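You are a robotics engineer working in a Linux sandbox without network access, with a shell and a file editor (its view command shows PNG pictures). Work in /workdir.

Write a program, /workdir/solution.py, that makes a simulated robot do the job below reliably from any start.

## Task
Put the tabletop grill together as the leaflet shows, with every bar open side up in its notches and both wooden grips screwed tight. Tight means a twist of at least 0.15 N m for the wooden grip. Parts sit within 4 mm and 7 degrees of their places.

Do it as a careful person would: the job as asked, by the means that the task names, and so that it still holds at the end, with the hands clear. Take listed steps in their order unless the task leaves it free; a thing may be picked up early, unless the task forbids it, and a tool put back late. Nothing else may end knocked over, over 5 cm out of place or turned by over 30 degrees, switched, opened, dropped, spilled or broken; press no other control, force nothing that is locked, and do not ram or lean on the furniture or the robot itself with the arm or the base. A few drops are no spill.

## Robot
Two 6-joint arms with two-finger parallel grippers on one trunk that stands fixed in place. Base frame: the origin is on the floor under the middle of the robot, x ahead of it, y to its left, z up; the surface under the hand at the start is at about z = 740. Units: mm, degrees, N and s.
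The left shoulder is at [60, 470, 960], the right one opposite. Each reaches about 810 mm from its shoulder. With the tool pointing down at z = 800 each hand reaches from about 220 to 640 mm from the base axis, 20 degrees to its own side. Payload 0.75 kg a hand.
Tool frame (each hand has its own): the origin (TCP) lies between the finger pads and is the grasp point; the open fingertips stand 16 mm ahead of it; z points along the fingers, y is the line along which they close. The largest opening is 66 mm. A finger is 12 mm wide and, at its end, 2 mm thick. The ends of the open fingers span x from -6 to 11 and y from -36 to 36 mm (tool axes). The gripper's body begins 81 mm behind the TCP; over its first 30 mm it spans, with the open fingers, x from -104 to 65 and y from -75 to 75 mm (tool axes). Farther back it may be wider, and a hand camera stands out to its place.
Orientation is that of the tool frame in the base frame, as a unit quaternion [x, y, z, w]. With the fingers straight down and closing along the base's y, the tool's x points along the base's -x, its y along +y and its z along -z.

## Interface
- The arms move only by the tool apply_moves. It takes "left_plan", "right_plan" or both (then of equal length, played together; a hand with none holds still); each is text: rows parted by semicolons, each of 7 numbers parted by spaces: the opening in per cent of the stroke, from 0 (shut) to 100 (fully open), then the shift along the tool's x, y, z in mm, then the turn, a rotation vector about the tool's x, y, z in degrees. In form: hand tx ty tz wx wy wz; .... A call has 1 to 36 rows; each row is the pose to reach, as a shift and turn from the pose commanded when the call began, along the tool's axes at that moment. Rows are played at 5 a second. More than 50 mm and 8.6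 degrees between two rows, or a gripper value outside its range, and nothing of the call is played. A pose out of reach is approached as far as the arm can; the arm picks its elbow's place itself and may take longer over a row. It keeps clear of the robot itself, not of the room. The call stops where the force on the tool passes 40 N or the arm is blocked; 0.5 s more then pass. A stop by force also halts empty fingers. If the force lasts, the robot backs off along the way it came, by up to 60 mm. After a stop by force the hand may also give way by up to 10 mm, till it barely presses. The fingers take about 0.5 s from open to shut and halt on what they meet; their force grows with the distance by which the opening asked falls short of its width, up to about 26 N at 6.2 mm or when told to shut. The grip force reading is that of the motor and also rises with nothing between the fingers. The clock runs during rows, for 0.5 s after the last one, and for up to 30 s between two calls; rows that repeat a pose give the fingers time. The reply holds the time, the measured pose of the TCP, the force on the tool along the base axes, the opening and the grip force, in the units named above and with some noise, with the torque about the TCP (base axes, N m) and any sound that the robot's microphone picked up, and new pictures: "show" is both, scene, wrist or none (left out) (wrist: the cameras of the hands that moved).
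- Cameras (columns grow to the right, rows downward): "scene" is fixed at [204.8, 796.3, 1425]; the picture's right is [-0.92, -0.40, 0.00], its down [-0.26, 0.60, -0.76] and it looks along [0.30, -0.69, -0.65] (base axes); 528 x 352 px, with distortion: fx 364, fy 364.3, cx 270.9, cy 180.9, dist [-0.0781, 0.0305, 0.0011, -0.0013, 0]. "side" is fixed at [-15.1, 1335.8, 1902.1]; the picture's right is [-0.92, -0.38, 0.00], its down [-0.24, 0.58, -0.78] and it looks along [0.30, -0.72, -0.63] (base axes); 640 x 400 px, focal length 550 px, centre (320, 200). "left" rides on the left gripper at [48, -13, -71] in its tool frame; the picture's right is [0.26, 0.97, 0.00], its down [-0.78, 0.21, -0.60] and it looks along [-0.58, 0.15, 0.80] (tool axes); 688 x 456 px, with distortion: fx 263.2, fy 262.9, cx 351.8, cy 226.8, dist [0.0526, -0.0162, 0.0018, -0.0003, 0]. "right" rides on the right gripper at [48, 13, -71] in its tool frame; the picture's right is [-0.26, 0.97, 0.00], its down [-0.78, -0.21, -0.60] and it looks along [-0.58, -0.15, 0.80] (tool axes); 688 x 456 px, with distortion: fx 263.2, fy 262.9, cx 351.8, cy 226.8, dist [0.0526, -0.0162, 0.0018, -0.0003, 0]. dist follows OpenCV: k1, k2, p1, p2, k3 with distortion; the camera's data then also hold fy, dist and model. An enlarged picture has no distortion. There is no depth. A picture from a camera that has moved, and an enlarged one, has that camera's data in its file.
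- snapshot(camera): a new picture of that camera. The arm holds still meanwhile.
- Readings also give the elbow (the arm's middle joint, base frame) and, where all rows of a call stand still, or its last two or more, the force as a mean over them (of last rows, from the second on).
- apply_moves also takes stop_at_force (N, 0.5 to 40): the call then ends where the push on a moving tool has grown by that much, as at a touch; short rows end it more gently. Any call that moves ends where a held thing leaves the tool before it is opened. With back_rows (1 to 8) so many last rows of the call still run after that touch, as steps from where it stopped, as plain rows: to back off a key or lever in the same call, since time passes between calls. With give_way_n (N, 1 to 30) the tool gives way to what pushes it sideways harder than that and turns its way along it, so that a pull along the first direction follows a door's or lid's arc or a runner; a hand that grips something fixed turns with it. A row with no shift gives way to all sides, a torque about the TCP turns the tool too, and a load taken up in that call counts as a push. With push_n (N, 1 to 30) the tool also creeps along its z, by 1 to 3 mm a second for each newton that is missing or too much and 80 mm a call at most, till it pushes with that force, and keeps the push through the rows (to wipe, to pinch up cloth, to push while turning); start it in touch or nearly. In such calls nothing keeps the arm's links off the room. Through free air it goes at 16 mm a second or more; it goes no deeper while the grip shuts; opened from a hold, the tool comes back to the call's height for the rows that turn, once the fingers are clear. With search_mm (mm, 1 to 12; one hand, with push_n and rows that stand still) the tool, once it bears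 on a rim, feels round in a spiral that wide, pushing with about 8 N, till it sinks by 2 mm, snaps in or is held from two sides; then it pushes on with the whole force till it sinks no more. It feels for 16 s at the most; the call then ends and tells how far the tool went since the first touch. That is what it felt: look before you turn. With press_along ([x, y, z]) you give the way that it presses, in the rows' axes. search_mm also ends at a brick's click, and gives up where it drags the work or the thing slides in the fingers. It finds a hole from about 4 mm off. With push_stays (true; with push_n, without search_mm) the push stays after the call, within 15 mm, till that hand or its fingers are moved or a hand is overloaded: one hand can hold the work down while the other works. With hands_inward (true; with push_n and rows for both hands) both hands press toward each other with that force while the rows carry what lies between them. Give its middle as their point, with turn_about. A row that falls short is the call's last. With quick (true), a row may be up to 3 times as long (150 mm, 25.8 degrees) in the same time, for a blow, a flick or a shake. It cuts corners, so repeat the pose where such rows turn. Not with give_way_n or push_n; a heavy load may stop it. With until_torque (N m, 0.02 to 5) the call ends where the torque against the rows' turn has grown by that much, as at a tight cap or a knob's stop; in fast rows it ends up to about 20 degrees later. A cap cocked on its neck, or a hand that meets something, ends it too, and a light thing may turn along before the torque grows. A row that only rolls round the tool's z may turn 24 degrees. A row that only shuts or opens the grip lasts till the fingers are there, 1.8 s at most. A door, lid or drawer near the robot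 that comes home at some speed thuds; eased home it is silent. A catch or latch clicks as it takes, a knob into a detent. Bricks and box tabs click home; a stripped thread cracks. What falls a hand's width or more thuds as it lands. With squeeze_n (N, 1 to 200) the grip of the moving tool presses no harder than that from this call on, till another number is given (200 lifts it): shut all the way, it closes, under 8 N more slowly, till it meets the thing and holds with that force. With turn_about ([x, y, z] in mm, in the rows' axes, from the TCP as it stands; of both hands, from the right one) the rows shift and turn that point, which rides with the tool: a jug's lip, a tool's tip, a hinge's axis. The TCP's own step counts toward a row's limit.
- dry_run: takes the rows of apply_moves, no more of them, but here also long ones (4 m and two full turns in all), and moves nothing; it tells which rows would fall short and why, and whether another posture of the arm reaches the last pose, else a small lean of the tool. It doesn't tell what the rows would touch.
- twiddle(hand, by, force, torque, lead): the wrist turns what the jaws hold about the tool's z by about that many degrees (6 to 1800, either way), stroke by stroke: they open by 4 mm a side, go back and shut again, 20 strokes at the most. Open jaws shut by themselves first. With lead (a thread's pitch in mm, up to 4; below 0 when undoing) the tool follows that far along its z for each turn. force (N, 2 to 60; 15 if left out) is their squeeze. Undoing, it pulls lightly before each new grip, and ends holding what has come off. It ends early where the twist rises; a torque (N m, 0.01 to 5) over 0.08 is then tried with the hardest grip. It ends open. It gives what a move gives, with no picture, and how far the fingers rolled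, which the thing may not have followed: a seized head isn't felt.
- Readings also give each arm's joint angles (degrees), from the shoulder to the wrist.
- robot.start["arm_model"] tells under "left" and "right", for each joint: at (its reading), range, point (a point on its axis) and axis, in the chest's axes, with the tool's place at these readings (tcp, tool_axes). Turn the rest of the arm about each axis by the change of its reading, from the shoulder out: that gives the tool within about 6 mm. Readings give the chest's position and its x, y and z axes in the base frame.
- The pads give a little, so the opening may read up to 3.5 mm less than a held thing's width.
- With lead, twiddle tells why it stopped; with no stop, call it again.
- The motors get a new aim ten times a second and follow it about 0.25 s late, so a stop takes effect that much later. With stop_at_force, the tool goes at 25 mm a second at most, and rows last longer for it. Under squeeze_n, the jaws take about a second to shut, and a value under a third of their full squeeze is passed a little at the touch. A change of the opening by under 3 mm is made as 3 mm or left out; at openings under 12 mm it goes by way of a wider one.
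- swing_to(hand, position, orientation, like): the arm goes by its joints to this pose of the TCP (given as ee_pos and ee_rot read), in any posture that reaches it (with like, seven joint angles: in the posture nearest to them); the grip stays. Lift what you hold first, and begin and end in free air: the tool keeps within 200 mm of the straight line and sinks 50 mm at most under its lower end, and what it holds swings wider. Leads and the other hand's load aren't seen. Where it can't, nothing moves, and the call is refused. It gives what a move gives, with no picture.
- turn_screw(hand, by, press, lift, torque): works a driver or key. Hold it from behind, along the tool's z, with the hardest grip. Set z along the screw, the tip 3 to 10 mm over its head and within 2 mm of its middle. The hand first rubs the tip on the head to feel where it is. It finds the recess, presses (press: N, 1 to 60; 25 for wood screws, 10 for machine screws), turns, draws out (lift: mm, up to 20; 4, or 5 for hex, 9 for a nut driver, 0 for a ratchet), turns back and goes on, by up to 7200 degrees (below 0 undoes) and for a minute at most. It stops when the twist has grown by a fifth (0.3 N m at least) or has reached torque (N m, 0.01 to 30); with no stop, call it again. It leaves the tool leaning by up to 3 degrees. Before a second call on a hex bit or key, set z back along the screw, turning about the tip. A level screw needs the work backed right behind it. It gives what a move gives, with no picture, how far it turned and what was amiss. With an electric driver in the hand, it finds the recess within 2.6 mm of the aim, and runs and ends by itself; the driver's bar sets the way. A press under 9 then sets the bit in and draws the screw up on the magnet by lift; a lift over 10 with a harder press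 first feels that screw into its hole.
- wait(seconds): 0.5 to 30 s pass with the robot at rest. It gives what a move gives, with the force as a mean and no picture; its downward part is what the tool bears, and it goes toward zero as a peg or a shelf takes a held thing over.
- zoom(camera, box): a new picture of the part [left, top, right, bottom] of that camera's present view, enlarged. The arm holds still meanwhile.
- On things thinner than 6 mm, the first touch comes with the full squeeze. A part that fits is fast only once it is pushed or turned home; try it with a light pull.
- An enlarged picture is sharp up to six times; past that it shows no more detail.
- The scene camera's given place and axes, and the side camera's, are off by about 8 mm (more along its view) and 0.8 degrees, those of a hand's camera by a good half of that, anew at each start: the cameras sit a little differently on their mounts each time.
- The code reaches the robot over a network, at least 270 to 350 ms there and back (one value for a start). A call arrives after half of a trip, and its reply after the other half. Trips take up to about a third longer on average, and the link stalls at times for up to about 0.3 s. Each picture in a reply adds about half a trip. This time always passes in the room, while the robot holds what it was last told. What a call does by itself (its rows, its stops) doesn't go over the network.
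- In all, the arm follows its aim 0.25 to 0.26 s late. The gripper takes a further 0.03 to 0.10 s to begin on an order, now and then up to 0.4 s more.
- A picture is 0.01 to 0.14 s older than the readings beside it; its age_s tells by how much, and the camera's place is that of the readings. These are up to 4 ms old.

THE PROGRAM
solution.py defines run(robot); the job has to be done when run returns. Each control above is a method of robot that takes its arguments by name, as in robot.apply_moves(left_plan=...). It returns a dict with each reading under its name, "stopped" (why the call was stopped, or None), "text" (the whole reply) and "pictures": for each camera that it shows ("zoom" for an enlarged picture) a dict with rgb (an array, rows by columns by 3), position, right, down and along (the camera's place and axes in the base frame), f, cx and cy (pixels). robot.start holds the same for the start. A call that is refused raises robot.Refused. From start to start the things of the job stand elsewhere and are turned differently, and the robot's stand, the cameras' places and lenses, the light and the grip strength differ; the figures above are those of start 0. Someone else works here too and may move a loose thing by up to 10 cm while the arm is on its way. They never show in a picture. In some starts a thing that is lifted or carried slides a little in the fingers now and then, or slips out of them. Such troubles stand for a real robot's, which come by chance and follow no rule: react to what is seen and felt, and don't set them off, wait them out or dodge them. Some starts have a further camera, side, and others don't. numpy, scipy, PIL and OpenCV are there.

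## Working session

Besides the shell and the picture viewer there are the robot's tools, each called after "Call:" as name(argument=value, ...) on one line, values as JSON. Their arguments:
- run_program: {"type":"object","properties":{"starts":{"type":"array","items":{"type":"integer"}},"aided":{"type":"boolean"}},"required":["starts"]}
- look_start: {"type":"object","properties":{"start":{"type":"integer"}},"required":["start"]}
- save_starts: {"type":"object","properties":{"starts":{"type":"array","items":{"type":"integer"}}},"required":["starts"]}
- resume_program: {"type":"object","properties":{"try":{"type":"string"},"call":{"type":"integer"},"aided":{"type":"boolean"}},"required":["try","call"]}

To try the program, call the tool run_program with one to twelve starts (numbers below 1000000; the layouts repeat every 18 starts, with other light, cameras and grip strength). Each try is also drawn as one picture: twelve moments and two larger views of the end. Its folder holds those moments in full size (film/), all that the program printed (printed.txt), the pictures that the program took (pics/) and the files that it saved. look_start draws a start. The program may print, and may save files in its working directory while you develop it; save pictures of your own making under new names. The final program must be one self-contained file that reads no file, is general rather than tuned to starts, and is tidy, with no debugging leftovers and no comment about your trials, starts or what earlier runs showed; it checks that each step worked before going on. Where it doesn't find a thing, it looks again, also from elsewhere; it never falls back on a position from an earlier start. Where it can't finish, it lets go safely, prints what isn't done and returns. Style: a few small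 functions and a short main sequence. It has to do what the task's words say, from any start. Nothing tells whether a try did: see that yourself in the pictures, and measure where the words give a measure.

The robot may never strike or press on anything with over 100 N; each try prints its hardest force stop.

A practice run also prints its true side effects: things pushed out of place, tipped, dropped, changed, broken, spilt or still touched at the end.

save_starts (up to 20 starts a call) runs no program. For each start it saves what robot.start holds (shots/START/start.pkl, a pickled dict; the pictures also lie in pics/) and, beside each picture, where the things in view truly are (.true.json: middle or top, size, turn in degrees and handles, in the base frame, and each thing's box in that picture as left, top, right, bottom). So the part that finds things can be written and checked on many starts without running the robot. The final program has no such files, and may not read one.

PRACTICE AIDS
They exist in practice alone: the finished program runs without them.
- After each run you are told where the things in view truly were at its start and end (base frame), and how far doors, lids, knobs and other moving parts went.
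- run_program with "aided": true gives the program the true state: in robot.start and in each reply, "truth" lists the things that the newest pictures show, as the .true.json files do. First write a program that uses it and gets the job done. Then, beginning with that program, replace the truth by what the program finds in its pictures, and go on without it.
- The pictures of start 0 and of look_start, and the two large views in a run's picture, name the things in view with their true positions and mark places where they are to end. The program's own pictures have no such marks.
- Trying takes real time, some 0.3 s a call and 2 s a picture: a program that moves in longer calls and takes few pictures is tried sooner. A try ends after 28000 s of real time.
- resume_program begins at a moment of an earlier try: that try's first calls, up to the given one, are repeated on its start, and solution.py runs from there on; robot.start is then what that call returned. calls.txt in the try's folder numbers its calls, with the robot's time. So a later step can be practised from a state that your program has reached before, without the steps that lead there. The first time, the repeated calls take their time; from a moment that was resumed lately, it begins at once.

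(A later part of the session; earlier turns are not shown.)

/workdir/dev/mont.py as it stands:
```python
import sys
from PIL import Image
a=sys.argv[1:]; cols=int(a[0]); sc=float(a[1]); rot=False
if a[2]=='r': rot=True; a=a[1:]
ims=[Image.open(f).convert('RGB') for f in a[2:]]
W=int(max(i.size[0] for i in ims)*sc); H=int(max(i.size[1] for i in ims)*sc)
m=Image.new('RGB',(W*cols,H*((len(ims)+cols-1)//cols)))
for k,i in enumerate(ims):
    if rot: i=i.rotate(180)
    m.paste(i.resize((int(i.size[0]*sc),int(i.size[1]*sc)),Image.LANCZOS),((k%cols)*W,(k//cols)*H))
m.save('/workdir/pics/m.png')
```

```bash
cd /workdir; ls runs/028_start93 | head -100 | tr '\n' ' '; grep -v "    move\|    nudge" runs/028_start93/log.txt | cut -c1-220 | head -150
```

```text
calls.txt drags.pkl film film.png log.txt moves.pkl pics printed.txt solution.py v0008.jpg v0011.jpg v0014.jpg v0018.jpg v0021.jpg v0024.jpg v0036.jpg v0039.jpg v0042.jpg v0045.jpg v0058.jpg v0061.jpg v0065.jpg v0068.jpg v0071.jpg v0074.jpg v0077.jpg v0080.jpg v0083.jpg v0086.jpg v0089.jpg v0097.jpg v0100.jpg v0139.jpg v0141.jpg v0145.jpg v0153.jpg v0157.jpg v0195.jpg v0197.jpg v0201.jpg v0204.jpg v0207.jpg v0210.jpg v0213.jpg v0216.jpg [   5  1556] INSPECT
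[   8  1561]   see 8 left f490 firebox0:593/0.82/2.1 board1:76/0.84/2.4 rack2:46/0.76/0.6 pan3:216/0.92/0.4 cup4:64/0.86/2.8 gutter5:267/0.87/0.4 bearer6:130/0.64/1.1 bearer7:185/0.66/2.2 bar9:390/0.96/1.4 bar10:392/0.98
[  11  1568]   see 11 right f562 firebox0:470/0.77/1.9 pan3:129/0.80/0.3 gutter5:211/0.86/0.1 bearer6:116/0.81/0.2 bearer7:109/0.85/0.4 bar9:390/0.80/1.8 bar10:485/0.92/0.1 bar11:384/0.68/0.5 bar12:495/0.96/0.3 bar13:389
[  11  1568] FIND bar8 (515.2, 299.1)
[  14  1574]   see 14 left f462 firebox0:416/0.84/1.1 rack2:243/0.96/0.7 pan3:146/0.86/0.5 gutter5:161/0.89/0.2 bearer7:104/0.88/0.3 bar10:211/0.95/0.2 bar12:84/0.98/0.1 bar14:215/0.96/0.7 grip15:76/1.00/0.7
[  14  1574]   hunt bar8 8 lost
[  14  1574]   hunt bar8 3 c=[515.3 299.2 750.9] yaw=174.8 tilt=179.9
[  14  1574] VERIFY bar8 [515.34 299.16 757.49] -1.0
[  18  1585]   see 18 left f451 firebox0:461/0.85/0.5 rack2:127/0.99/1.1 pan3:77/0.85/0.2 gutter5:93/0.98/0.1 bearer6:69/0.86/0.1 bearer7:73/0.92/0.1 bar10:183/0.99/0.6 bar14:380/0.76/1.5 grip15:95/0.96/0.9
[  21  1591]   see 21 left f523 firebox0:151/0.90/0.9 rack2:118/0.70/0.3 bearer6:30/0.90/0.1 grip15:95/0.86/0.3
[  21  1591]   hunt bar8 20 c=[515.7 299.3 750.1] yaw=174.8 tilt=179.9
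[  21  1591] verified True c=[515.7 299.3 750.1] yaw=174.8 tilt=179.9
[  21  1591] route bar8 inf left [  0. -40.   0.  30.   0. -11.] goal
[  21  1591] SHOVE bar8 c=[515.7 299.3 750.1] yaw=174.8 tilt=179.9
[  21  1591] shove left [417.37 300.23 748.71] [ 0.01  0.14 -0.99] [21.98 -2.01  0.  ]
[  24  1606]   see 24 left f275 firebox0:43/0.94/0.3 rack2:147/0.85/0.2 bar8:353/0.93/0.1 grip15:90/0.96/0.2
[  33  1620] TROUBLE no bar could be taken to its place
[  33  1620] FIND bar8 (np.float64(515.7467327575016), np.float64(299.28614263752206))
[  36  1626]   see 36 left f421 firebox0:365/0.87/0.7 rack2:198/0.98/0.1 pan3:160/0.90/0.1 gutter5:113/0.97/0.1 bearer6:87/0.79/0.0 bearer7:89/0.86/0.1 bar10!:203/0.51/0.2 bar12:38/0.84/0.0 bar14:339/0.92/0.3 grip15:76/1
[  36  1626]   hunt bar8 8 lost
[  36  1626]   hunt bar8 3 c=[529.3 299.6 750.9] yaw=173.7 tilt=179.8
[  36  1626] VERIFY bar8 [529.33 299.63 757.49] -1.0
[  39  1634]   see 39 left f477 firebox0:640/0.78/0.5 rack2:133/0.69/0.3 pan3:84/0.74/0.1 gutter5:93/0.88/0.1 bearer6:73/0.92/0.2 bearer7:73/0.84/0.2 bar9:132/0.94/0.1 bar10:277/0.95/0.3 bar11:27/0.87/0.0 bar12:279/0.95/
[  42  1641]   see 42 left f537 firebox0:144/0.92/0.5 rack2:148/0.73/0.4 grip15:98/0.82/0.1
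[  42  1641]   hunt bar8 21 c=[528.9 299.7 750.4] yaw=173.5 tilt=179.2
[  42  1641] verified True c=[528.9 299.7 750.4] yaw=173.5 tilt=179.2
[  42  1641] route bar8 inf left [  0. -40.   0.  30.   0. -11.] goal
[  42  1641] SHOVE bar8 c=[528.9 299.7 750.4] yaw=173.5 tilt=179.2
[  42  1641] shove left [549.   315.06 748.89] [ 0.01  0.12 -0.99] [ -2.82 -24.96   0.  ]
[  45  1657]   see 45 left f275 firebox0:29/0.96/0.8 rack2:173/0.84/0.3 bar8:416/0.95/0.6 grip15:91/0.87/0.6
[  55  1672] TROUBLE no bar could be taken to its place
[  55  1672] FIND bar8 (np.float64(529.0183107227283), np.float64(299.90061606995755))
[  58  1676]   see 58 left f418 firebox0:325/0.89/0.4 rack2:223/0.79/0.4 gutter5:58/0.98/0.3 bearer6:34/0.85/0.1 bearer7:45/0.87/0.2 grip15!:76/0.38/0.2
[  58  1676]   hunt bar8 8 lost
[  58  1676]   hunt bar8 3 c=[528.8 277.3 784.6] yaw=-12.5 tilt=87.7
[  58  1676] VERIFY bar8 [530.08 283.74 784.34] 0.04
[  61  1685]   see 61 left f491 firebox0:340/0.90/0.6 rack2:76/1.00/0.3 pan3:49/0.71/0.1 bearer6:83/0.84/0.1 bar9:76/0.86/0.3 bar10:74/0.97/0.3 bar11:77/1.00/0.2 bar12:73/0.97/0.2 bar13:72/0.84/0.1 bar14:139/0.89/0.3 gri
[  65  1694]   see 65 left f522 firebox0:174/0.92/0.4 rack2:118/0.68/0.2 bearer6:44/0.95/0.2 bearer7:49/0.92/0.0 grip15!:95/0.26/0.1
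[  65  1694]   hunt bar8 18 c=[525.2 281.3 750.2] yaw=-15.5 tilt=177.4
[  65  1694] verified True c=[525.2 281.3 750.2] yaw=-15.5 tilt=177.4
[  65  1694] route bar8 inf left [  0. -40.   0.  30.   0. -11.] relay [528. 512. 754.] 1.0
[  65  1694] TROUBLE no bar could be taken to its place
[  65  1694] REEXAMINE grip15 3 c=[484.9 279.  766.4] yaw=34.9 tilt=0.4 seat0 [  0.29  -0.22  -6.66  53.38   7.72 -17.65]
[  68  1709]   see 68 left f618 firebox0!:88/0.49/0.8 rack2:72/0.97/0.5 bar8:232/1.00/0.2 grip15!:76/0.17/0.1
[  68  1709]   see 68 left f618 firebox0!:88/0.48/0.4 rack2:71/0.99/0.1 bar8:290/0.90/0.2
[  68  1709]   hunt grip15 1 c=[483.7 273.3 769. ] yaw=35.5 tilt=0.4 seat0 [  0.33   0.11  -6.07  48.56   4.31 -15.05]
[  68  1709] relocated grip15 c=[483.7 273.3 769. ] yaw=35.5 tilt=0.4 seat0 [  0.33   0.11  -6.07  48.56   4.31 -15.05]
[  68  1709] route bar8 inf left [  0. -40.   0.  30.   0. -11.] relay [528. 512. 754.] 1.0
[  68  1709] TROUBLE no bar could be taken to its place
[  68  1709] route bar8 inf left [  0. -40.   0.  30.   0. -11.] relay [528. 512. 754.] 1.0
[  68  1709] TROUBLE no bar could be taken to its place
[  68  1709] route bar8 inf left [  0. -40.   0.  30.   0. -11.] relay [528. 512. 754.] 1.0
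[  68  1709] TROUBLE no bar could be taken to its place
[  68  1709] route bar8 inf left [  0. -40.   0.  30.   0. -11.] relay [528. 512. 754.] 1.0
[  68  1709] TROUBLE no bar could be taken to its place
[  68  1709] route bar8 inf left [  0. -40.   0.  30.   0. -11.] relay [528. 512. 754.] 1.0
[  68  1709] TROUBLE no bar could be taken to its place
[  68  1709] route bar8 inf left [  0. -40.   0.  30.   0. -11.] relay [528. 512. 754.] 1.0
[  68  1709] TROUBLE no bar could be taken to its place
[  68  1709] route bar8 inf left [  0. -40.   0.  30.   0. -11.] relay [528. 512. 754.] 1.0
[  68  1709] TROUBLE no bar could be taken to its place
[  68  1709] route bar8 inf left [  0. -40.   0.  30.   0. -11.] relay [528. 512. 754.] 1.0
[  68  1709] TROUBLE no bar could be taken to its place
[  68  1709] route bar8 inf left [  0. -40.   0.  30.   0. -11.] relay [528. 512. 754.] 1.0
[  68  1709] TROUBLE no bar could be taken to its place
[  68  1709] route bar8 inf left [  0. -40.   0.  30.   0. -11.] relay [528. 512. 754.] 1.0
[  68  1709] TROUBLE no bar could be taken to its place
[  68  1709] route bar8 inf left [  0. -40.   0.  30.   0. -11.] relay [528. 512. 754.] 1.0
[  68  1709] TROUBLE no bar could be taken to its place
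[  68  1709] route bar8 inf left [  0. -40.   0.  30.   0. -11.] relay [528. 512. 754.] 1.0
[  68  1709] TROUBLE no bar could be taken to its place
[  68  1709] route bar8 inf left [  0. -40.   0.  30.   0. -11.] relay [528. 512. 754.] 1.0
[  68  1709] TROUBLE no bar could be taken to its place
[  68  1709] INSPECT
[  71  1744]   see 71 left f485 firebox0:552/0.84/1.2 board1:150/0.89/0.6 pan3:169/0.87/0.1 cup4:43/0.42/0.0 gutter5:310/0.92/0.1 bearer6:107/0.78/0.1 bearer7:150/0.72/0.2 bar9:370/0.87/0.1 bar10:376/0.66/0.2 bar11:368/0
[  74  1749]   see 74 right f500 firebox0:531/0.73/0.8 pan3:102/0.87/0.3 cup4:61/0.44/0.1 gutter5:283/0.92/0.1 bearer6:127/0.73/0.2 bearer7:91/0.70/0.1 bar9:390/0.74/0.1 bar10:398/0.75/0.2 bar11:387/0.90/0.2 bar12:396/0.
[  74  1749] INSPECT
[  77  1754]   see 77 left f541 firebox0:579/0.89/0.5 pan3:266/0.79/0.2 cup4:48/0.83/0.2 gutter5:348/0.96/0.3 bearer6:146/0.83/0.1 bearer7:159/0.83/0.1 bar8:129/0.98/0.1 bar9:389/0.80/0.1 bar10:436/0.98/0.2 bar11:389/0.9
[  80  1758]   see 80 right f474 firebox0:447/0.81/0.3 rack2:71/0.66/0.3 pan3:140/0.83/0.1 cup4:52/0.55/0.1 gutter5:230/0.87/0.1 bearer6:125/0.73/0.2 bearer7:98/0.78/0.0 bar8:56/0.95/0.1 bar9:373/0.81/0.0 bar10:386/0.75/
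[  80  1758] INSPECT
[  83  1762]   see 83 left f504 firebox0:537/0.90/0.3 pan3:272/0.82/0.1 cup4:40/0.73/0.1 gutter5:263/0.99/0.2 bearer6:151/0.84/0.1 bearer7:154/0.80/0.0 bar8:55/0.95/0.1 bar9:394/0.79/0.1 bar10:329/0.89/0.2 bar11:387/0.97
[  86  1767]   see 86 right f542 firebox0:447/0.82/0.7 pan3:135/0.83/0.2 gutter5:225/0.87/0.0 bearer6:119/0.83/0.2 bearer7:111/0.86/0.1 bar8:78/0.85/0.2 bar9:378/0.66/0.2 bar10:488/0.96/0.2 bar11:372/0.83/0.2 bar12:386/0
[  86  1767] route grip15 15.5 left [  0.  40.   0.   5.   0. -31.] relay [367. -79. 757.] 1.0
[  86  1767] route grip16 0.7 right [  0.  -0.   0.   4.   0. -37.] goal
[  86  1767] pick grip16 c=[ 410.6 -247.4  773.7] yaw=-106.0 tilt=0.2
[  89  1779]   see 89 right f275 firebox0:96/0.79/0.9 board1:256/0.98/1.0 grip16:83/0.96/0.8
[  94  1786] picked w 26.2 [ 0.   -0.23  0.   -1.62  0.    0.21]
[  94  1786] lower grip16
[  97  1792]   see 97 right f275 firebox0:192/0.71/1.1 board1:69/1.00/0.3 pan3:78/0.73/0.3 bar9:98/1.00/0.5 bar11:160/0.60/0.3 grip16:66/0.95/2.3
[  97  1792]     held grip16 [-0.04  0.1  -0.   -0.68 -0.18 -1.71] c=[429.7 -99.5 805.3] yaw=86.8 tilt=0.5 seat1 [-0.    0.55  0.16 -2.53  0.57 21.26] sd [0.68 1.79 0.76 0.8  0.45 1.32]
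[ 100  1797]   see 100 left f1054 firebox0:90/0.76/0.5 board1:61/0.56/0.4 bearer7:32/0.87/0.0 bar9:85/0.91/0.1 bar11:249/0.67/0.2 grip16:60/0.73/0.5
[ 100  1797]     held grip16 [-0.11  0.4  -0.01 -1.07 -0.24 -1.34] c=[428.5 -99.6 803.2] yaw=86.8 tilt=1.0 seat1 [ 0.21  0.99  0.21 -2.88  1.9  19.23] sd [0.61 1.37 0.76 0.72 0.39 0.74]
[ 100  1797] insert grip16 c=[428.5 -99.6 803.2] yaw=86.8 tilt=1.0 seat1 [ 0.21  0.99  0.21 -2.88  1.9  19.23]
[ 109  1807] inserted 5.1 grip16 [-0.1   0.09  0.04 -0.79 -0.68  5.06]
[ 110  1813]   roll right -39->147 tcp [-0.03  0.01 55.15] w 26.3 T 0.06 F [-6.4, -7.8, 8.8]
[ 112  1817]   roll right 147->-159 tcp [-0.11 -0.41 52.64] w 34.3 T -0.07 F [-3.7, -4.1, 0.6]
[ 114  1824]   roll right -160->147 tcp [ 0.29 -0.28 51.73] w 26.3 T 0.02 F [-5.8, -7.5, 0.8]
[ 116  1828]   roll right 148->-160 tcp [-0.9  -0.33 51.97] w 34.3 T -0.01 F [-1.3, -1.3, -2.1]
[ 118  1835]   roll right -160->147 tcp [ 0.09 -0.16 51.75] w 26.3 T 0.03 F [-4.9, -5.0, -0.5]
[ 120  1840]   roll right 148->-160 tcp [-0.81 -0.01 52.38] w 34.3 T 0.03 F [0.4, -0.4, -1.7]
[ 122  1846]   roll right -160->147 tcp [-0.31 -0.07 51.67] w 26.3 T 0.04 F [1.7, 0.7, -1.0]
[ 124  1851]   roll right 148->-159 tcp [-0.5  -0.18 52.17] w 34.3 T -0.04 F [-1.7, -2.8, -0.9]
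[ 126  1857]   roll right -159->147 tcp [-0.   -0.15 51.96] w 26.3 T -0.02 F [-1.6, -3.8, 0.5]
[ 128  1862]   roll right 148->-160 tcp [-0.49 -0.36 52.18] w 34.2 T 0.01 F [-4.8, -5.9, -3.3]
[ 130  1865] STOPPED apply_moves stopped in row 4 (right hand): the torque grew by the amount asked; the commanded pose is now the measured one
[ 130  1865]   text apply_moves ['stopped in row 4 (right hand): the torque grew by the amount asked; the commanded pose is now the measured one']
[ 130  1865]   roll right -160->-126 tcp [ 0.56  0.59 52.46] w 26.3 T -0.3 F [6.0, 5.8, 2.4]
[ 131  1866]   roll right -126->-125 tcp [ 0.56  0.45 52.54] w 26.2 T 0.28 F [3.4, 1.4, 0.9]
[ 132  1867]   roll right -125->-121 tcp [ 0.55  0.55 52.54] w 26.3 T 0.29 F [-2.1, -3.7, 0.0]
[ 133  1868]   roll right -121->-117 tcp [ 0.56  0.45 52.24] w 26.3 T 0.36 F [3.4, 3.5, 1.0]
[ 134  1869]   roll right -117->-113 tcp [ 0.56  0.46 52.24] w 26.3 T 0.35 F [-1.7, -3.0, 0.5]
[ 134  1869] SCREWED True
[ 141  1877]   see 139 right f275 firebox0:343/0.80/0.4 board1:87/1.00/0.2 pan3:74/0.72/0.2 gutter5:43/0.67/0.1 bearer6:54/0.83/0.2 bearer7:36/0.91/0.2 bar9:166/0.58/0.3 bar11:229/0.73/0.3 bar13:49/0.55/0.3
[ 141  1877]   see 141 left f1122 firebox0:192/0.78/0.1 board1:158/0.58/0.7 gutter5:26/0.96/0.1 bearer6:26/0.92/0.1 bearer7:34/0.90/0.0 bar9:128/0.80/0.2 bar11:297/0.68/0.3
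[ 141  1877]   hunt grip16 2 c=[430.1 -97.2 784.3] yaw=86.6 tilt=0.1 seat1 [-0.14  0.01  0.04 -0.02  0.27  0.23]
[ 141  1877] relocated grip16 c=[430.1 -97.2 784.3] yaw=86.6 tilt=0.1 seat1 [-0.14  0.01  0.04 -0.02  0.27  0.23]
[ 141  1877] PUT grip16 c=[430.1 -97.2 784.3] yaw=86.6 tilt=0.1 seat1 [-0.14  0.01  0.04 -0.02  0.27  0.23]
[ 141  1877] route grip15 0.6 left [  0.  -0.   0.   4.   0. -37.] goal
[ 141  1877] pick grip15 c=[483.9 273.5 769.3] yaw=35.6 tilt=0.3 seat0 [  0.24   0.13  -6.03  48.47   4.15 -14.75]
[ 145  1886]   see 145 left f275 firebox0:139/0.74/0.5 rack2:117/0.62/0.2 pan3:42/0.98/0.3 bar8:435/0.93/0.2 grip15:83/0.93/1.0
[ 150  1894] picked w 26.3 [ 0.    0.07  0.   -0.82  0.   -0.29]
[ 150  1894] lower grip15
[ 153  1899]   see 153 left f275 firebox0:163/0.93/0.6 rack2:44/0.93/0.1 pan3:89/0.94/0.0 bar8:391/0.90/0.9 bar14:201/0.55/0.1 grip15:66/0.76/0.2
[ 153  1899]     held grip15 [-0.14 -1.3  -0.01 -0.18  0.05 -0.34] c=[449.2 238.8 799.7] yaw=-93.4 tilt=1.2 seat0 [ 0.16 -1.21  0.04  0.02 -1.15 15.66] sd [0.71 1.67 0.76 0.78 0.49 1.31]
[ 157  1906]   see 157 right f1062 firebox0:128/0.78/1.0 gutter5:98/0.87/0.2 bearer7:68/0.89/0.1 bar10:36/1.00/0.0 bar14:178/0.83/0.2 grip15:63/0.73/1.2
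[ 157  1906]     held grip15 [-0.08 -0.91 -0.02 -0.97  0.28  0.59] c=[448.5 238.5 797.2] yaw=-93.4 tilt=0.7 seat0 [-0.05 -0.73  0.01  0.14 -2.01 13.19] sd [0.62 1.26 0.76 0.65 0.4  0.64]
[ 157  1906] insert grip15 c=[448.5 238.5 797.2] yaw=-93.4 tilt=0.7 seat0 [-0.05 -0.73  0.01  0.14 -2.01 13.19]
[ 164  1914] inserted 5.2 grip15 [ 0.07 -0.05 -0.05 -1.45 -0.72  5.24]
[ 165  1916]   roll left 64->148 tcp [-1.06  0.65 58.31] w 26.2 T 0.05 F [8.6, -2.6, 11.5]
[ 167  1921]   roll left 148->-160 tcp [-0.7  -0.23 56.6 ] w 34.2 T -0.02 F [0.6, -0.9, 1.2]
[ 169  1927]   roll left -160->147 tcp [-0.68 -0.64 55.69] w 26.2 T 0.05 F [0.8, 0.4, -0.4]
[ 171  1932]   roll left 148->-160 tcp [-1.01 -0.28 55.87] w 34.2 T -0.01 F [0.5, -0.5, 1.1]
[ 173  1942]   roll left -160->148 tcp [-0.56 -0.86 55.57] w 26.2 T 0.04 F [-1.9, 0.6, 0.8]
[ 175  1947]   roll left 148->-159 tcp [-0.26 -0.03 55.76] w 34.2 T 0.05 F [4.6, -3.5, 0.3]
[ 177  1954]   roll left -160->147 tcp [-0.78  0.03 54.94] w 26.2 T 0.03 F [-0.8, 1.6, 0.4]
[ 179  1958]   roll left 148->-160 tcp [-1.17  0.88 55.42] w 34.2 T 0.03 F [1.3, -0.5, -1.2]
[ 182  1969]   roll left -159->147 tcp [-0.61 -0.36 51.23] w 26.3 T 0.05 F [-2.5, 2.0, -0.2]
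[ 184  1974]   roll left 148->-160 tcp [-0.56  0.02 51.31] w 34.3 T -0.02 F [-2.8, 1.8, -0.2]
[ 186  1980] STOPPED apply_moves stopped in row 9 (left hand): the torque grew by the amount asked; the commanded pose is now the measured one
[ 186  1980]   text apply_moves ['stopped in row 9 (left hand): the torque grew by the amount asked; the commanded pose is now the measured one']
[ 186  1980]   roll left -160->-43 tcp [-0.22 -1.49 50.7 ] w 26.3 T -0.15 F [2.4, -0.1, 1.8]
[ 187  1981]   roll left -43->-41 tcp [-0.22 -1.49 50.8 ] w 26.3 T 0.15 F [-1.5, 0.2, 1.1]
[ 188  1982]   roll left -41->-38 tcp [-0.22 -1.49 50.8 ] w 26.3 T 0.29 F [0.2, 0.0, -0.3]
[ 189  1983]   roll left -38->-34 tcp [-0.32 -1.5  50.8 ] w 26.3 T 0.32 F [0.7, 0.6, -0.1]
[ 190  1984]   roll left -34->-30 tcp [-0.32 -1.5  50.8 ] w 26.3 T 0.33 F [1.9, -0.3, 0.3]
[ 190  1984] SCREWED True
[ 197  1992]   see 195 left f275 firebox0:156/0.73/0.2 rack2:199/0.76/0.6 pan3:68/0.86/0.4 bearer7:50/0.95/0.2 bar8:467/0.93/0.2 bar14:60/0.66/0.3
[ 197  1992]   see 197 right f1102 firebox0:182/0.74/0.4 rack2!:35/0.26/0.2 pan3:27/0.95/0.2 gutter5:104/0.85/0.2 bearer7:67/0.91/0.1 bar8:175/0.84/0.5 bar10:45/0.98/0.0 bar14:179/0.84/0.3
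[ 197  1992]   hunt grip15 2 c=[449.6 238.4 785.7] yaw=-93.7 tilt=1.4 seat0 [ 0.71  1.19 -0.33 -0.61 -0.54  1.69]
[ 197  1992] relocated grip15 c=[449.6 238.4 785.7] yaw=-93.7 tilt=1.4 seat0 [ 0.71  1.19 -0.33 -0.61 -0.54  1.69]
```

```bash
cd /workdir; cat src/i_plan.py src/e_parts.py; python3 dev/mont.py 2 1 runs/028_start93/v0024.jpg runs/028_start93/v0045.jpg runs/028_start93/v0068.jpg runs/028_start93/v0145.jpg
```

```text
# ---------------------------------------------------------------- planning grasps

RELAY_COST = 9
HOVER = shift(z=-75)
FLOORS = TABLE + np.array([0, 8, 17, 50])
Step = collections.namedtuple("Step", "cost arm grasp board place final")


def as_grasped(kind, poses, grasp):
    """The poses and the grasp to go by in taking parts that all lie the same way up. A round part's spin is free.
    A thin wall that lies over is taken at a slant, and the fingers roll it up as they shut."""
    up = poses[0, 2, :3]
    lean = np.degrees(np.arctan2(up[1], up[2]))
    if kind.spins is ALL_ROUND and up[2] < 0.95:
        return poses @ turn("z", np.degrees(np.arctan2(up[1], up[0]))), grasp
    if grasp.width < 5 and 46 < abs(lean) < 130:
        y, z = (grasp.tool @ shift(4, 0, 16))[1:3, 3]
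        wall, depth = shift(0, abs(y) * np.sign(lean), (z + kind.shape.high[2]) / 2), kind.shape.high[2] - z
        opening = round(depth * np.tan(min(44, abs(lean) - 46) * DEG) + grasp.width + 7.5)
        return poses @ wall @ turn("x", 46 * np.sign(lean) - lean) @ inv(wall), grasp._replace(opening=opening)
    return poses, grasp


def tool_costs(arm, tools, opening, relief):
    """How awkward each tool pose is; infinite where it is out of reach or the hand has no room.
    A stretched arm cannot make fine moves."""
    costs = np.full(tools.shape[:-2], np.inf)
    able = tools[tools[..., 2, 2] < -0.55]
    q, lifted, drawn = (arm.joints(T) for T in (able, shift(z=30) @ able, able @ HOVER))
    room = np.min([joint_room(q), joint_room(lifted) + 3, joint_room(drawn) + 3], 0)
    awkward = 8 / (abs(room) + 2) + (np.maximum(0, 52 - q[:, 2]) / 6) ** 2 + 6 * (1 + able[:, 2, 2] + able[:, 2, 1] ** 2)
    costs[tools[..., 2, 2] < -0.55] = np.where(room > 0, awkward, np.inf)
    for some in batches(np.argwhere(costs < np.inf)):
        hands = carry(tools[tuple(some.T)], hand_points(opening))
        drawn = carry(tools[tuple(some.T)] @ HOVER, hand_points(OPEN)[::8])
        snug = relief.room(hands, 1)
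        cramped = 25.0 * (snug < 1.5) + 2 * (relief.room(hands, 3) < 1.5) + (relief.room(hands, 8) < 3)
        costs[tuple(some.T)] += np.where((snug < -0.5) | (relief.room(drawn, 3) < 1.5), np.inf, cramped)
    return costs


def best_tools(arm, kind, poses, grasp, relief):
    """For each pose of a part, the least awkward tool pose for a grasp, and its cost."""
    tools = poses[:, None] @ kind.spins @ grasp.tool
    costs = tool_costs(arm, tools, grasp.opening, relief)
    costs += abs(arm.joints(tools)[..., 5]) / 300
    return tools[np.arange(len(poses)), costs.argmin(1)], costs.min(1)


def grasp_costs(world, thing, poses):
    """The cost of the best grasp on a part at each of these poses."""
    relief = obstacles(world, thing)
    return np.min([grasp.cost + best_tools(arm, thing.kind, *as_grasped(thing.kind, poses, grasp), relief)[1]
                   for arm in world.arms for grasp in thing.kind.grasps], 0)


def level_places(world, kind, stance, relief):
    """Places with a flat and free floor for a part, most of them midway between the arms."""
    count, outline = 4000, ConvexHull(world.table).equations
    x, y, yaw = RANDOM.uniform(230, 650, count), RANDOM.normal(0, 220, count), RANDOM.uniform(0, 360, count)
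    poses = lowered(relief, kind.shape, shift(x, y) @ turn("z", yaw) @ stance)
    points = carry(poses, kind.shape.skin[::1 + len(kind.shape.skin) // 60])
    points[..., 2] = points[..., 2].min(1, keepdims=True)
    free = lies_flat(relief, kind.shape, poses) & (relief.room(points, 10) > -1) & (abs(points[:, :1, 2] - FLOORS).min(1) < 1.5)
    on_table = (points[..., :2] @ outline[:, :2].T + outline[:, 2]).max((1, 2)) < -25
    return poses[free & on_table][:160]


def bridges(world, kind, stance, relief):
    """Places for a long part across the firebox's rim."""
    x, yaw, flip = grid(np.arange(-60, 61, 30), (70, 90, 110), (0, 180))
    spots = [*shift(x, 17.5) @ turn("z", yaw + flip), *shift(0, [0, 17.5, 35] * 2) @ turn("z", [0, 180] * 3)]
    corners = carry(stance, kind.shape.corners)
    poses = world.box.pose @ spots[:None if kind is NOTCHED_BEARER else len(x)] @ shift(0, -corners[:, 1].mean(), 95 - corners[:, 2].min())
    return (poses @ stance)[relief.room(carry(poses @ stance, kind.shape.skin), 3) > -2]


def relay_places(world, thing, relief):
    """Where a part can be set down to be taken anew, in groups of one stance each. A channel that lies on its back is
    set down so far over that it falls on its side; a bearer that lies flat is laid where a finger gets under it."""
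    kind = thing.kind
    if kind.spins is ALL_ROUND:
        groups = [level_places(world, kind, stance, relief) for stance in kind.stances]
    elif kind is GRILL_BAR or kind is NOTCHED_BEARER:
        groups = [np.reshape(free_seats(world, kind), (-1, 4, 4))]
    else:
        groups = [level_places(world, kind, ONE_WAY[0], relief)]
    if kind is GREASE_GUTTER:
        groups.append(bridges(world, kind, ONE_WAY[0], relief))
    if thing.where()[2, 2] < 0.65 and kind is NOTCHED_BEARER:
        groups.append(bridges(world, kind, kind.stances[1], relief))
    elif thing.where()[2, 2] < 0.65 and (kind is GRILL_BAR or kind is GREASE_GUTTER):
        groups += [level_places(world, kind, kind.stances[1], relief), shift(z=7) @ level_places(world, kind, turn("x", 125), relief)]
    return [group for group in groups if len(group)]


def step_to(world, cost, arm, grasp, target, final=False):
    """A step whose target goes by the board that bears it."""
    board = next((board for board in world.known() if not board.kind.grasps and board.bears(target)), world.box)
    return Step(cost, arm, grasp, board, inv(board.pose) @ target, final)


def route(world, thing, goal, ahead=False):
    """The first step of the cheapest way to bring a part to its goal, with up to three relays. After failures other ways
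    get a chance. A part that is made ready ahead of its turn has to wait beside the firebox."""
    kind, relief = thing.kind, obstacles(world, thing)
    ways = [(arm, grasp) for arm in world.arms for grasp in kind.grasps]
    if thing.holder:
        ways.append((thing.holder, thing.grasp._replace(tool=inv(thing.pose))))

    def putting(poses):
        return np.array([best_tools(arm, kind, poses, grasp, relief)[1] for arm, grasp in ways])

    def taking(poses):
        return own[:, None] + [best_tools(arm, kind, *as_grasped(kind, poses, grasp), relief)[1] for arm, grasp in ways]

    own = np.array([grasp.cost for _, grasp in ways]) + 2 * thing.failures * RANDOM.random(len(ways))
    last_leg = putting(goal[None])[:, 0]
    if kind is WOODEN_GRIP:
        last_leg += [0 if grasp.tool[2, 2] < -0.99 else np.inf for _, grasp in ways]
    begin = np.r_[np.full(len(ways) - 1, np.inf), 0] if thing.holder else taking(thing.pose[None])[:, 0]
    direct = last_leg + (np.inf if ahead and (thing.holder or world.box.bears(thing.pose)) else 0)
    onward, targets = direct, np.array([goal] * len(ways))
    groups = relay_places(world, thing, relief) if (begin + direct).min() > RELAY_COST + 3 and begin.min() < np.inf else []
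    if groups:
        places, puts = np.concatenate(groups), [putting(group) for group in groups]
        takes = np.hstack([own[:, None] + costs if kind.spins is ALL_ROUND or group[0, 2, 2] > 0.9 else taking(group)
                           for group, costs in zip(groups, puts)])
        rest = (takes + last_leg[:, None]).min(0) + np.where(ahead & world.box.bears(places), np.inf, 0)
        for _ in range(3):
            by_relay = np.hstack(puts) + rest + RELAY_COST
            rest = np.minimum(rest, (takes + by_relay.min(1, keepdims=True)).min(0))
        onward = np.minimum(direct, by_relay.min(1))
        targets[onward < direct] = places[by_relay.argmin(1)][onward < direct]
    best = (begin + onward).argmin()
    arm, grasp = ways[best]
    target = best_tools(arm, kind, targets[[best]], grasp, relief)[0][0] @ inv(grasp.tool)
    return step_to(world, (begin + onward)[best], arm, grasp, target, onward[best] == direct[best])


# ---------------------------------------------------------------- the parts and their places

Kind = collections.namedtuple("Kind", "name shape tint core least stances spins grasps seats", defaults=[(), ()])
Grasp = collections.namedtuple("Grasp", "tool opening width cost sink", defaults=[0])

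GREY, RED, AMBER = np.array([-6, 0, 6, 1.8]), np.array([3, -3, 0, -1.7]), np.array([2, 0, -2, -0.7])
ANY_COLOUR = np.array([0, 0, 0, 0.5])
ONE_WAY, BOTH_WAYS, ALL_ROUND = turn("z", [0]), turn("z", [0, 180]), turn("z", np.arange(0, 360, 15))
RACK_SEATS, HOLDER_SEATS, PEG_SEATS = shift(0, np.arange(-90, 91, 30), 14.5), shift(0, [56, 94], 8), shift(125, [-35, -85], 8)


def loaded(carrier, part, seats):
    return Shape(carrier.solids + [carry(seat, solid) for seat in seats for solid in part.solids], spacing=6)


def pinches(offsets, ys, z, opening, width, cost=0):
    """Grasps across a long part with the fingertips down to height z; the hand may lean along the part."""
    return [Grasp(shift(x, y, z + abs(lean) / 14) @ turn("y", 180 + lean) @ shift(-4, 0, -16), opening, width,
                  cost + (lean / 25) ** 2 + 1.5 * (x / max(1, *offsets)) ** 2)
            for x in offsets for y in ys for lean in range(-40, 41, 8)]


def floor_pinches(shape, rolls):
    """Grasps from above across a long part that has rolled over. The fingertips sink until they touch what it lies on."""
    grasps = []
    for roll in rolls:
        points = carry(turn("x", roll), shape.skin)
        ys = points[abs(points[:, 0]) < 25, 1]
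        floor, width = turn("x", -roll) @ shift(0, (ys.min() + ys.max()) / 2, points[:, 2].min()), np.ptp(ys)
        grasps += [grasp._replace(tool=floor @ grasp.tool, sink=2.5) for grasp in pinches((-15, 15), [0], 3, round(width) + 9, width, 4)]
    return grasps


def round_grasps(z, depth, leans, opening, width):
    """Grasps across a round part's axis at height z, with the fingertips depth beyond that point."""
    return [Grasp(shift(z=z) @ turn("y", 180 + lean) @ shift(-3 * (lean != 0), 0, depth - 16), opening, width, 0)
            for lean in leans]


def along(half, y, z):
    return block(np.linspace(-half, half, 8 // len(y)), y, [z])


BOX = Kind("firebox", FIREBOX, GREY, along(100, (-30, 65), 60), 0.5, ONE_WAY, ONE_WAY)
PARTS_BOARD = Kind("parts board", loaded(BOARD, BEARER, HOLDER_SEATS), GREY, along(110, (56, 94), 26), 0.4, ONE_WAY, ONE_WAY)
BAR_RACK = Kind("bar rack", loaded(RACK, BAR, RACK_SEATS), GREY, along(70, (-60, 60), 24), 0.4, ONE_WAY, BOTH_WAYS)
COAL_PAN = Kind("coal pan", PAN, GREY, along(72, (-25, 25), 10), 0.52, ONE_WAY, BOTH_WAYS,
                pinches((-8, 0, 8), [0], 20, 22, 5.6), shift([0], 17.5, 50))
GREASE_CUP = Kind("grease cup", CUP, RED, block((-9, 9), (-9, 9), (8, 26)), 0.25, turn("y", [0, 90]), ALL_ROUND,
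                  round_grasps(26, 6, (0, 12, -12, 24, -24, 36, -36), 46, 34) + round_grasps(17, 6, (45, -45, 90, -90), 46, 34),
                  shift([0], -78.5, 19))
GREASE_GUTTER = Kind("grease gutter", GUTTER, GREY, along(95, [0], 8), 0.55, turn("x", [0, 90, 180]), BOTH_WAYS,
                     pinches((-40, -20, 0, 20, 40), (-10.2, 10.2), 6, 11, 1.6) + floor_pinches(GUTTER, (90, -90, 180)),
                     shift([0], -70, 78.3))
NOTCHED_BEARER = Kind("bearer", BEARER, GREY, along(115, [0], 18), 0.42, turn("x", [0, 90]), BOTH_WAYS,
                      pinches((-30, -15, 0, 15, 30), [0], 14, 18, 4) + pinches((-30, -15, 15, 30), [0], 20, 14, 4, 2)
                      + floor_pinches(BEARER, (90, -90)), shift(0, [67.5, -32.5], 72))
GRILL_BAR = Kind("bar", BAR, GREY, along(80, [0], 9), 0.55, turn("x", [0, 61, 90, 180]), BOTH_WAYS,
                 pinches((-30, -15, 0, 15, 30), [0], 8.5, 24, 16) + pinches((-20, 0, 20), (-7.35, 7.35), 9.5, 11, 1.3, 8)
                 + floor_pinches(BAR, (61, -61, 90, -90, 180)), shift(np.arange(-90, 91, 30), 17.5, 100) @ turn("z", 90))
WOODEN_GRIP = Kind("wooden grip", GRIP, AMBER, block((-6, 6), (-6, 6), (6, 40)), 0.55, turn("y", [0, 90]), ALL_ROUND,
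                   round_grasps(43, 6, [0], 38, 27.6) + round_grasps(36, 7, (25, -25, 40, -40, 50, -50, 65, -65, 90, -90), 38, 27.6)
                   + round_grasps(28, 7, (115, -115, 135, -135), 38, 27.6)
                   + [Grasp(shift(z=25) @ turn("z", a) @ turn("x", 90) @ shift(-3, 0, -9 - a / 4), 62, 50, 2) for a in (0, 5, 10)],
                   shift([-168, 168], 0, 19))
LEAFLET_ORDER = (COAL_PAN, GREASE_CUP, GREASE_GUTTER, NOTCHED_BEARER, GRILL_BAR, WOODEN_GRIP)
```

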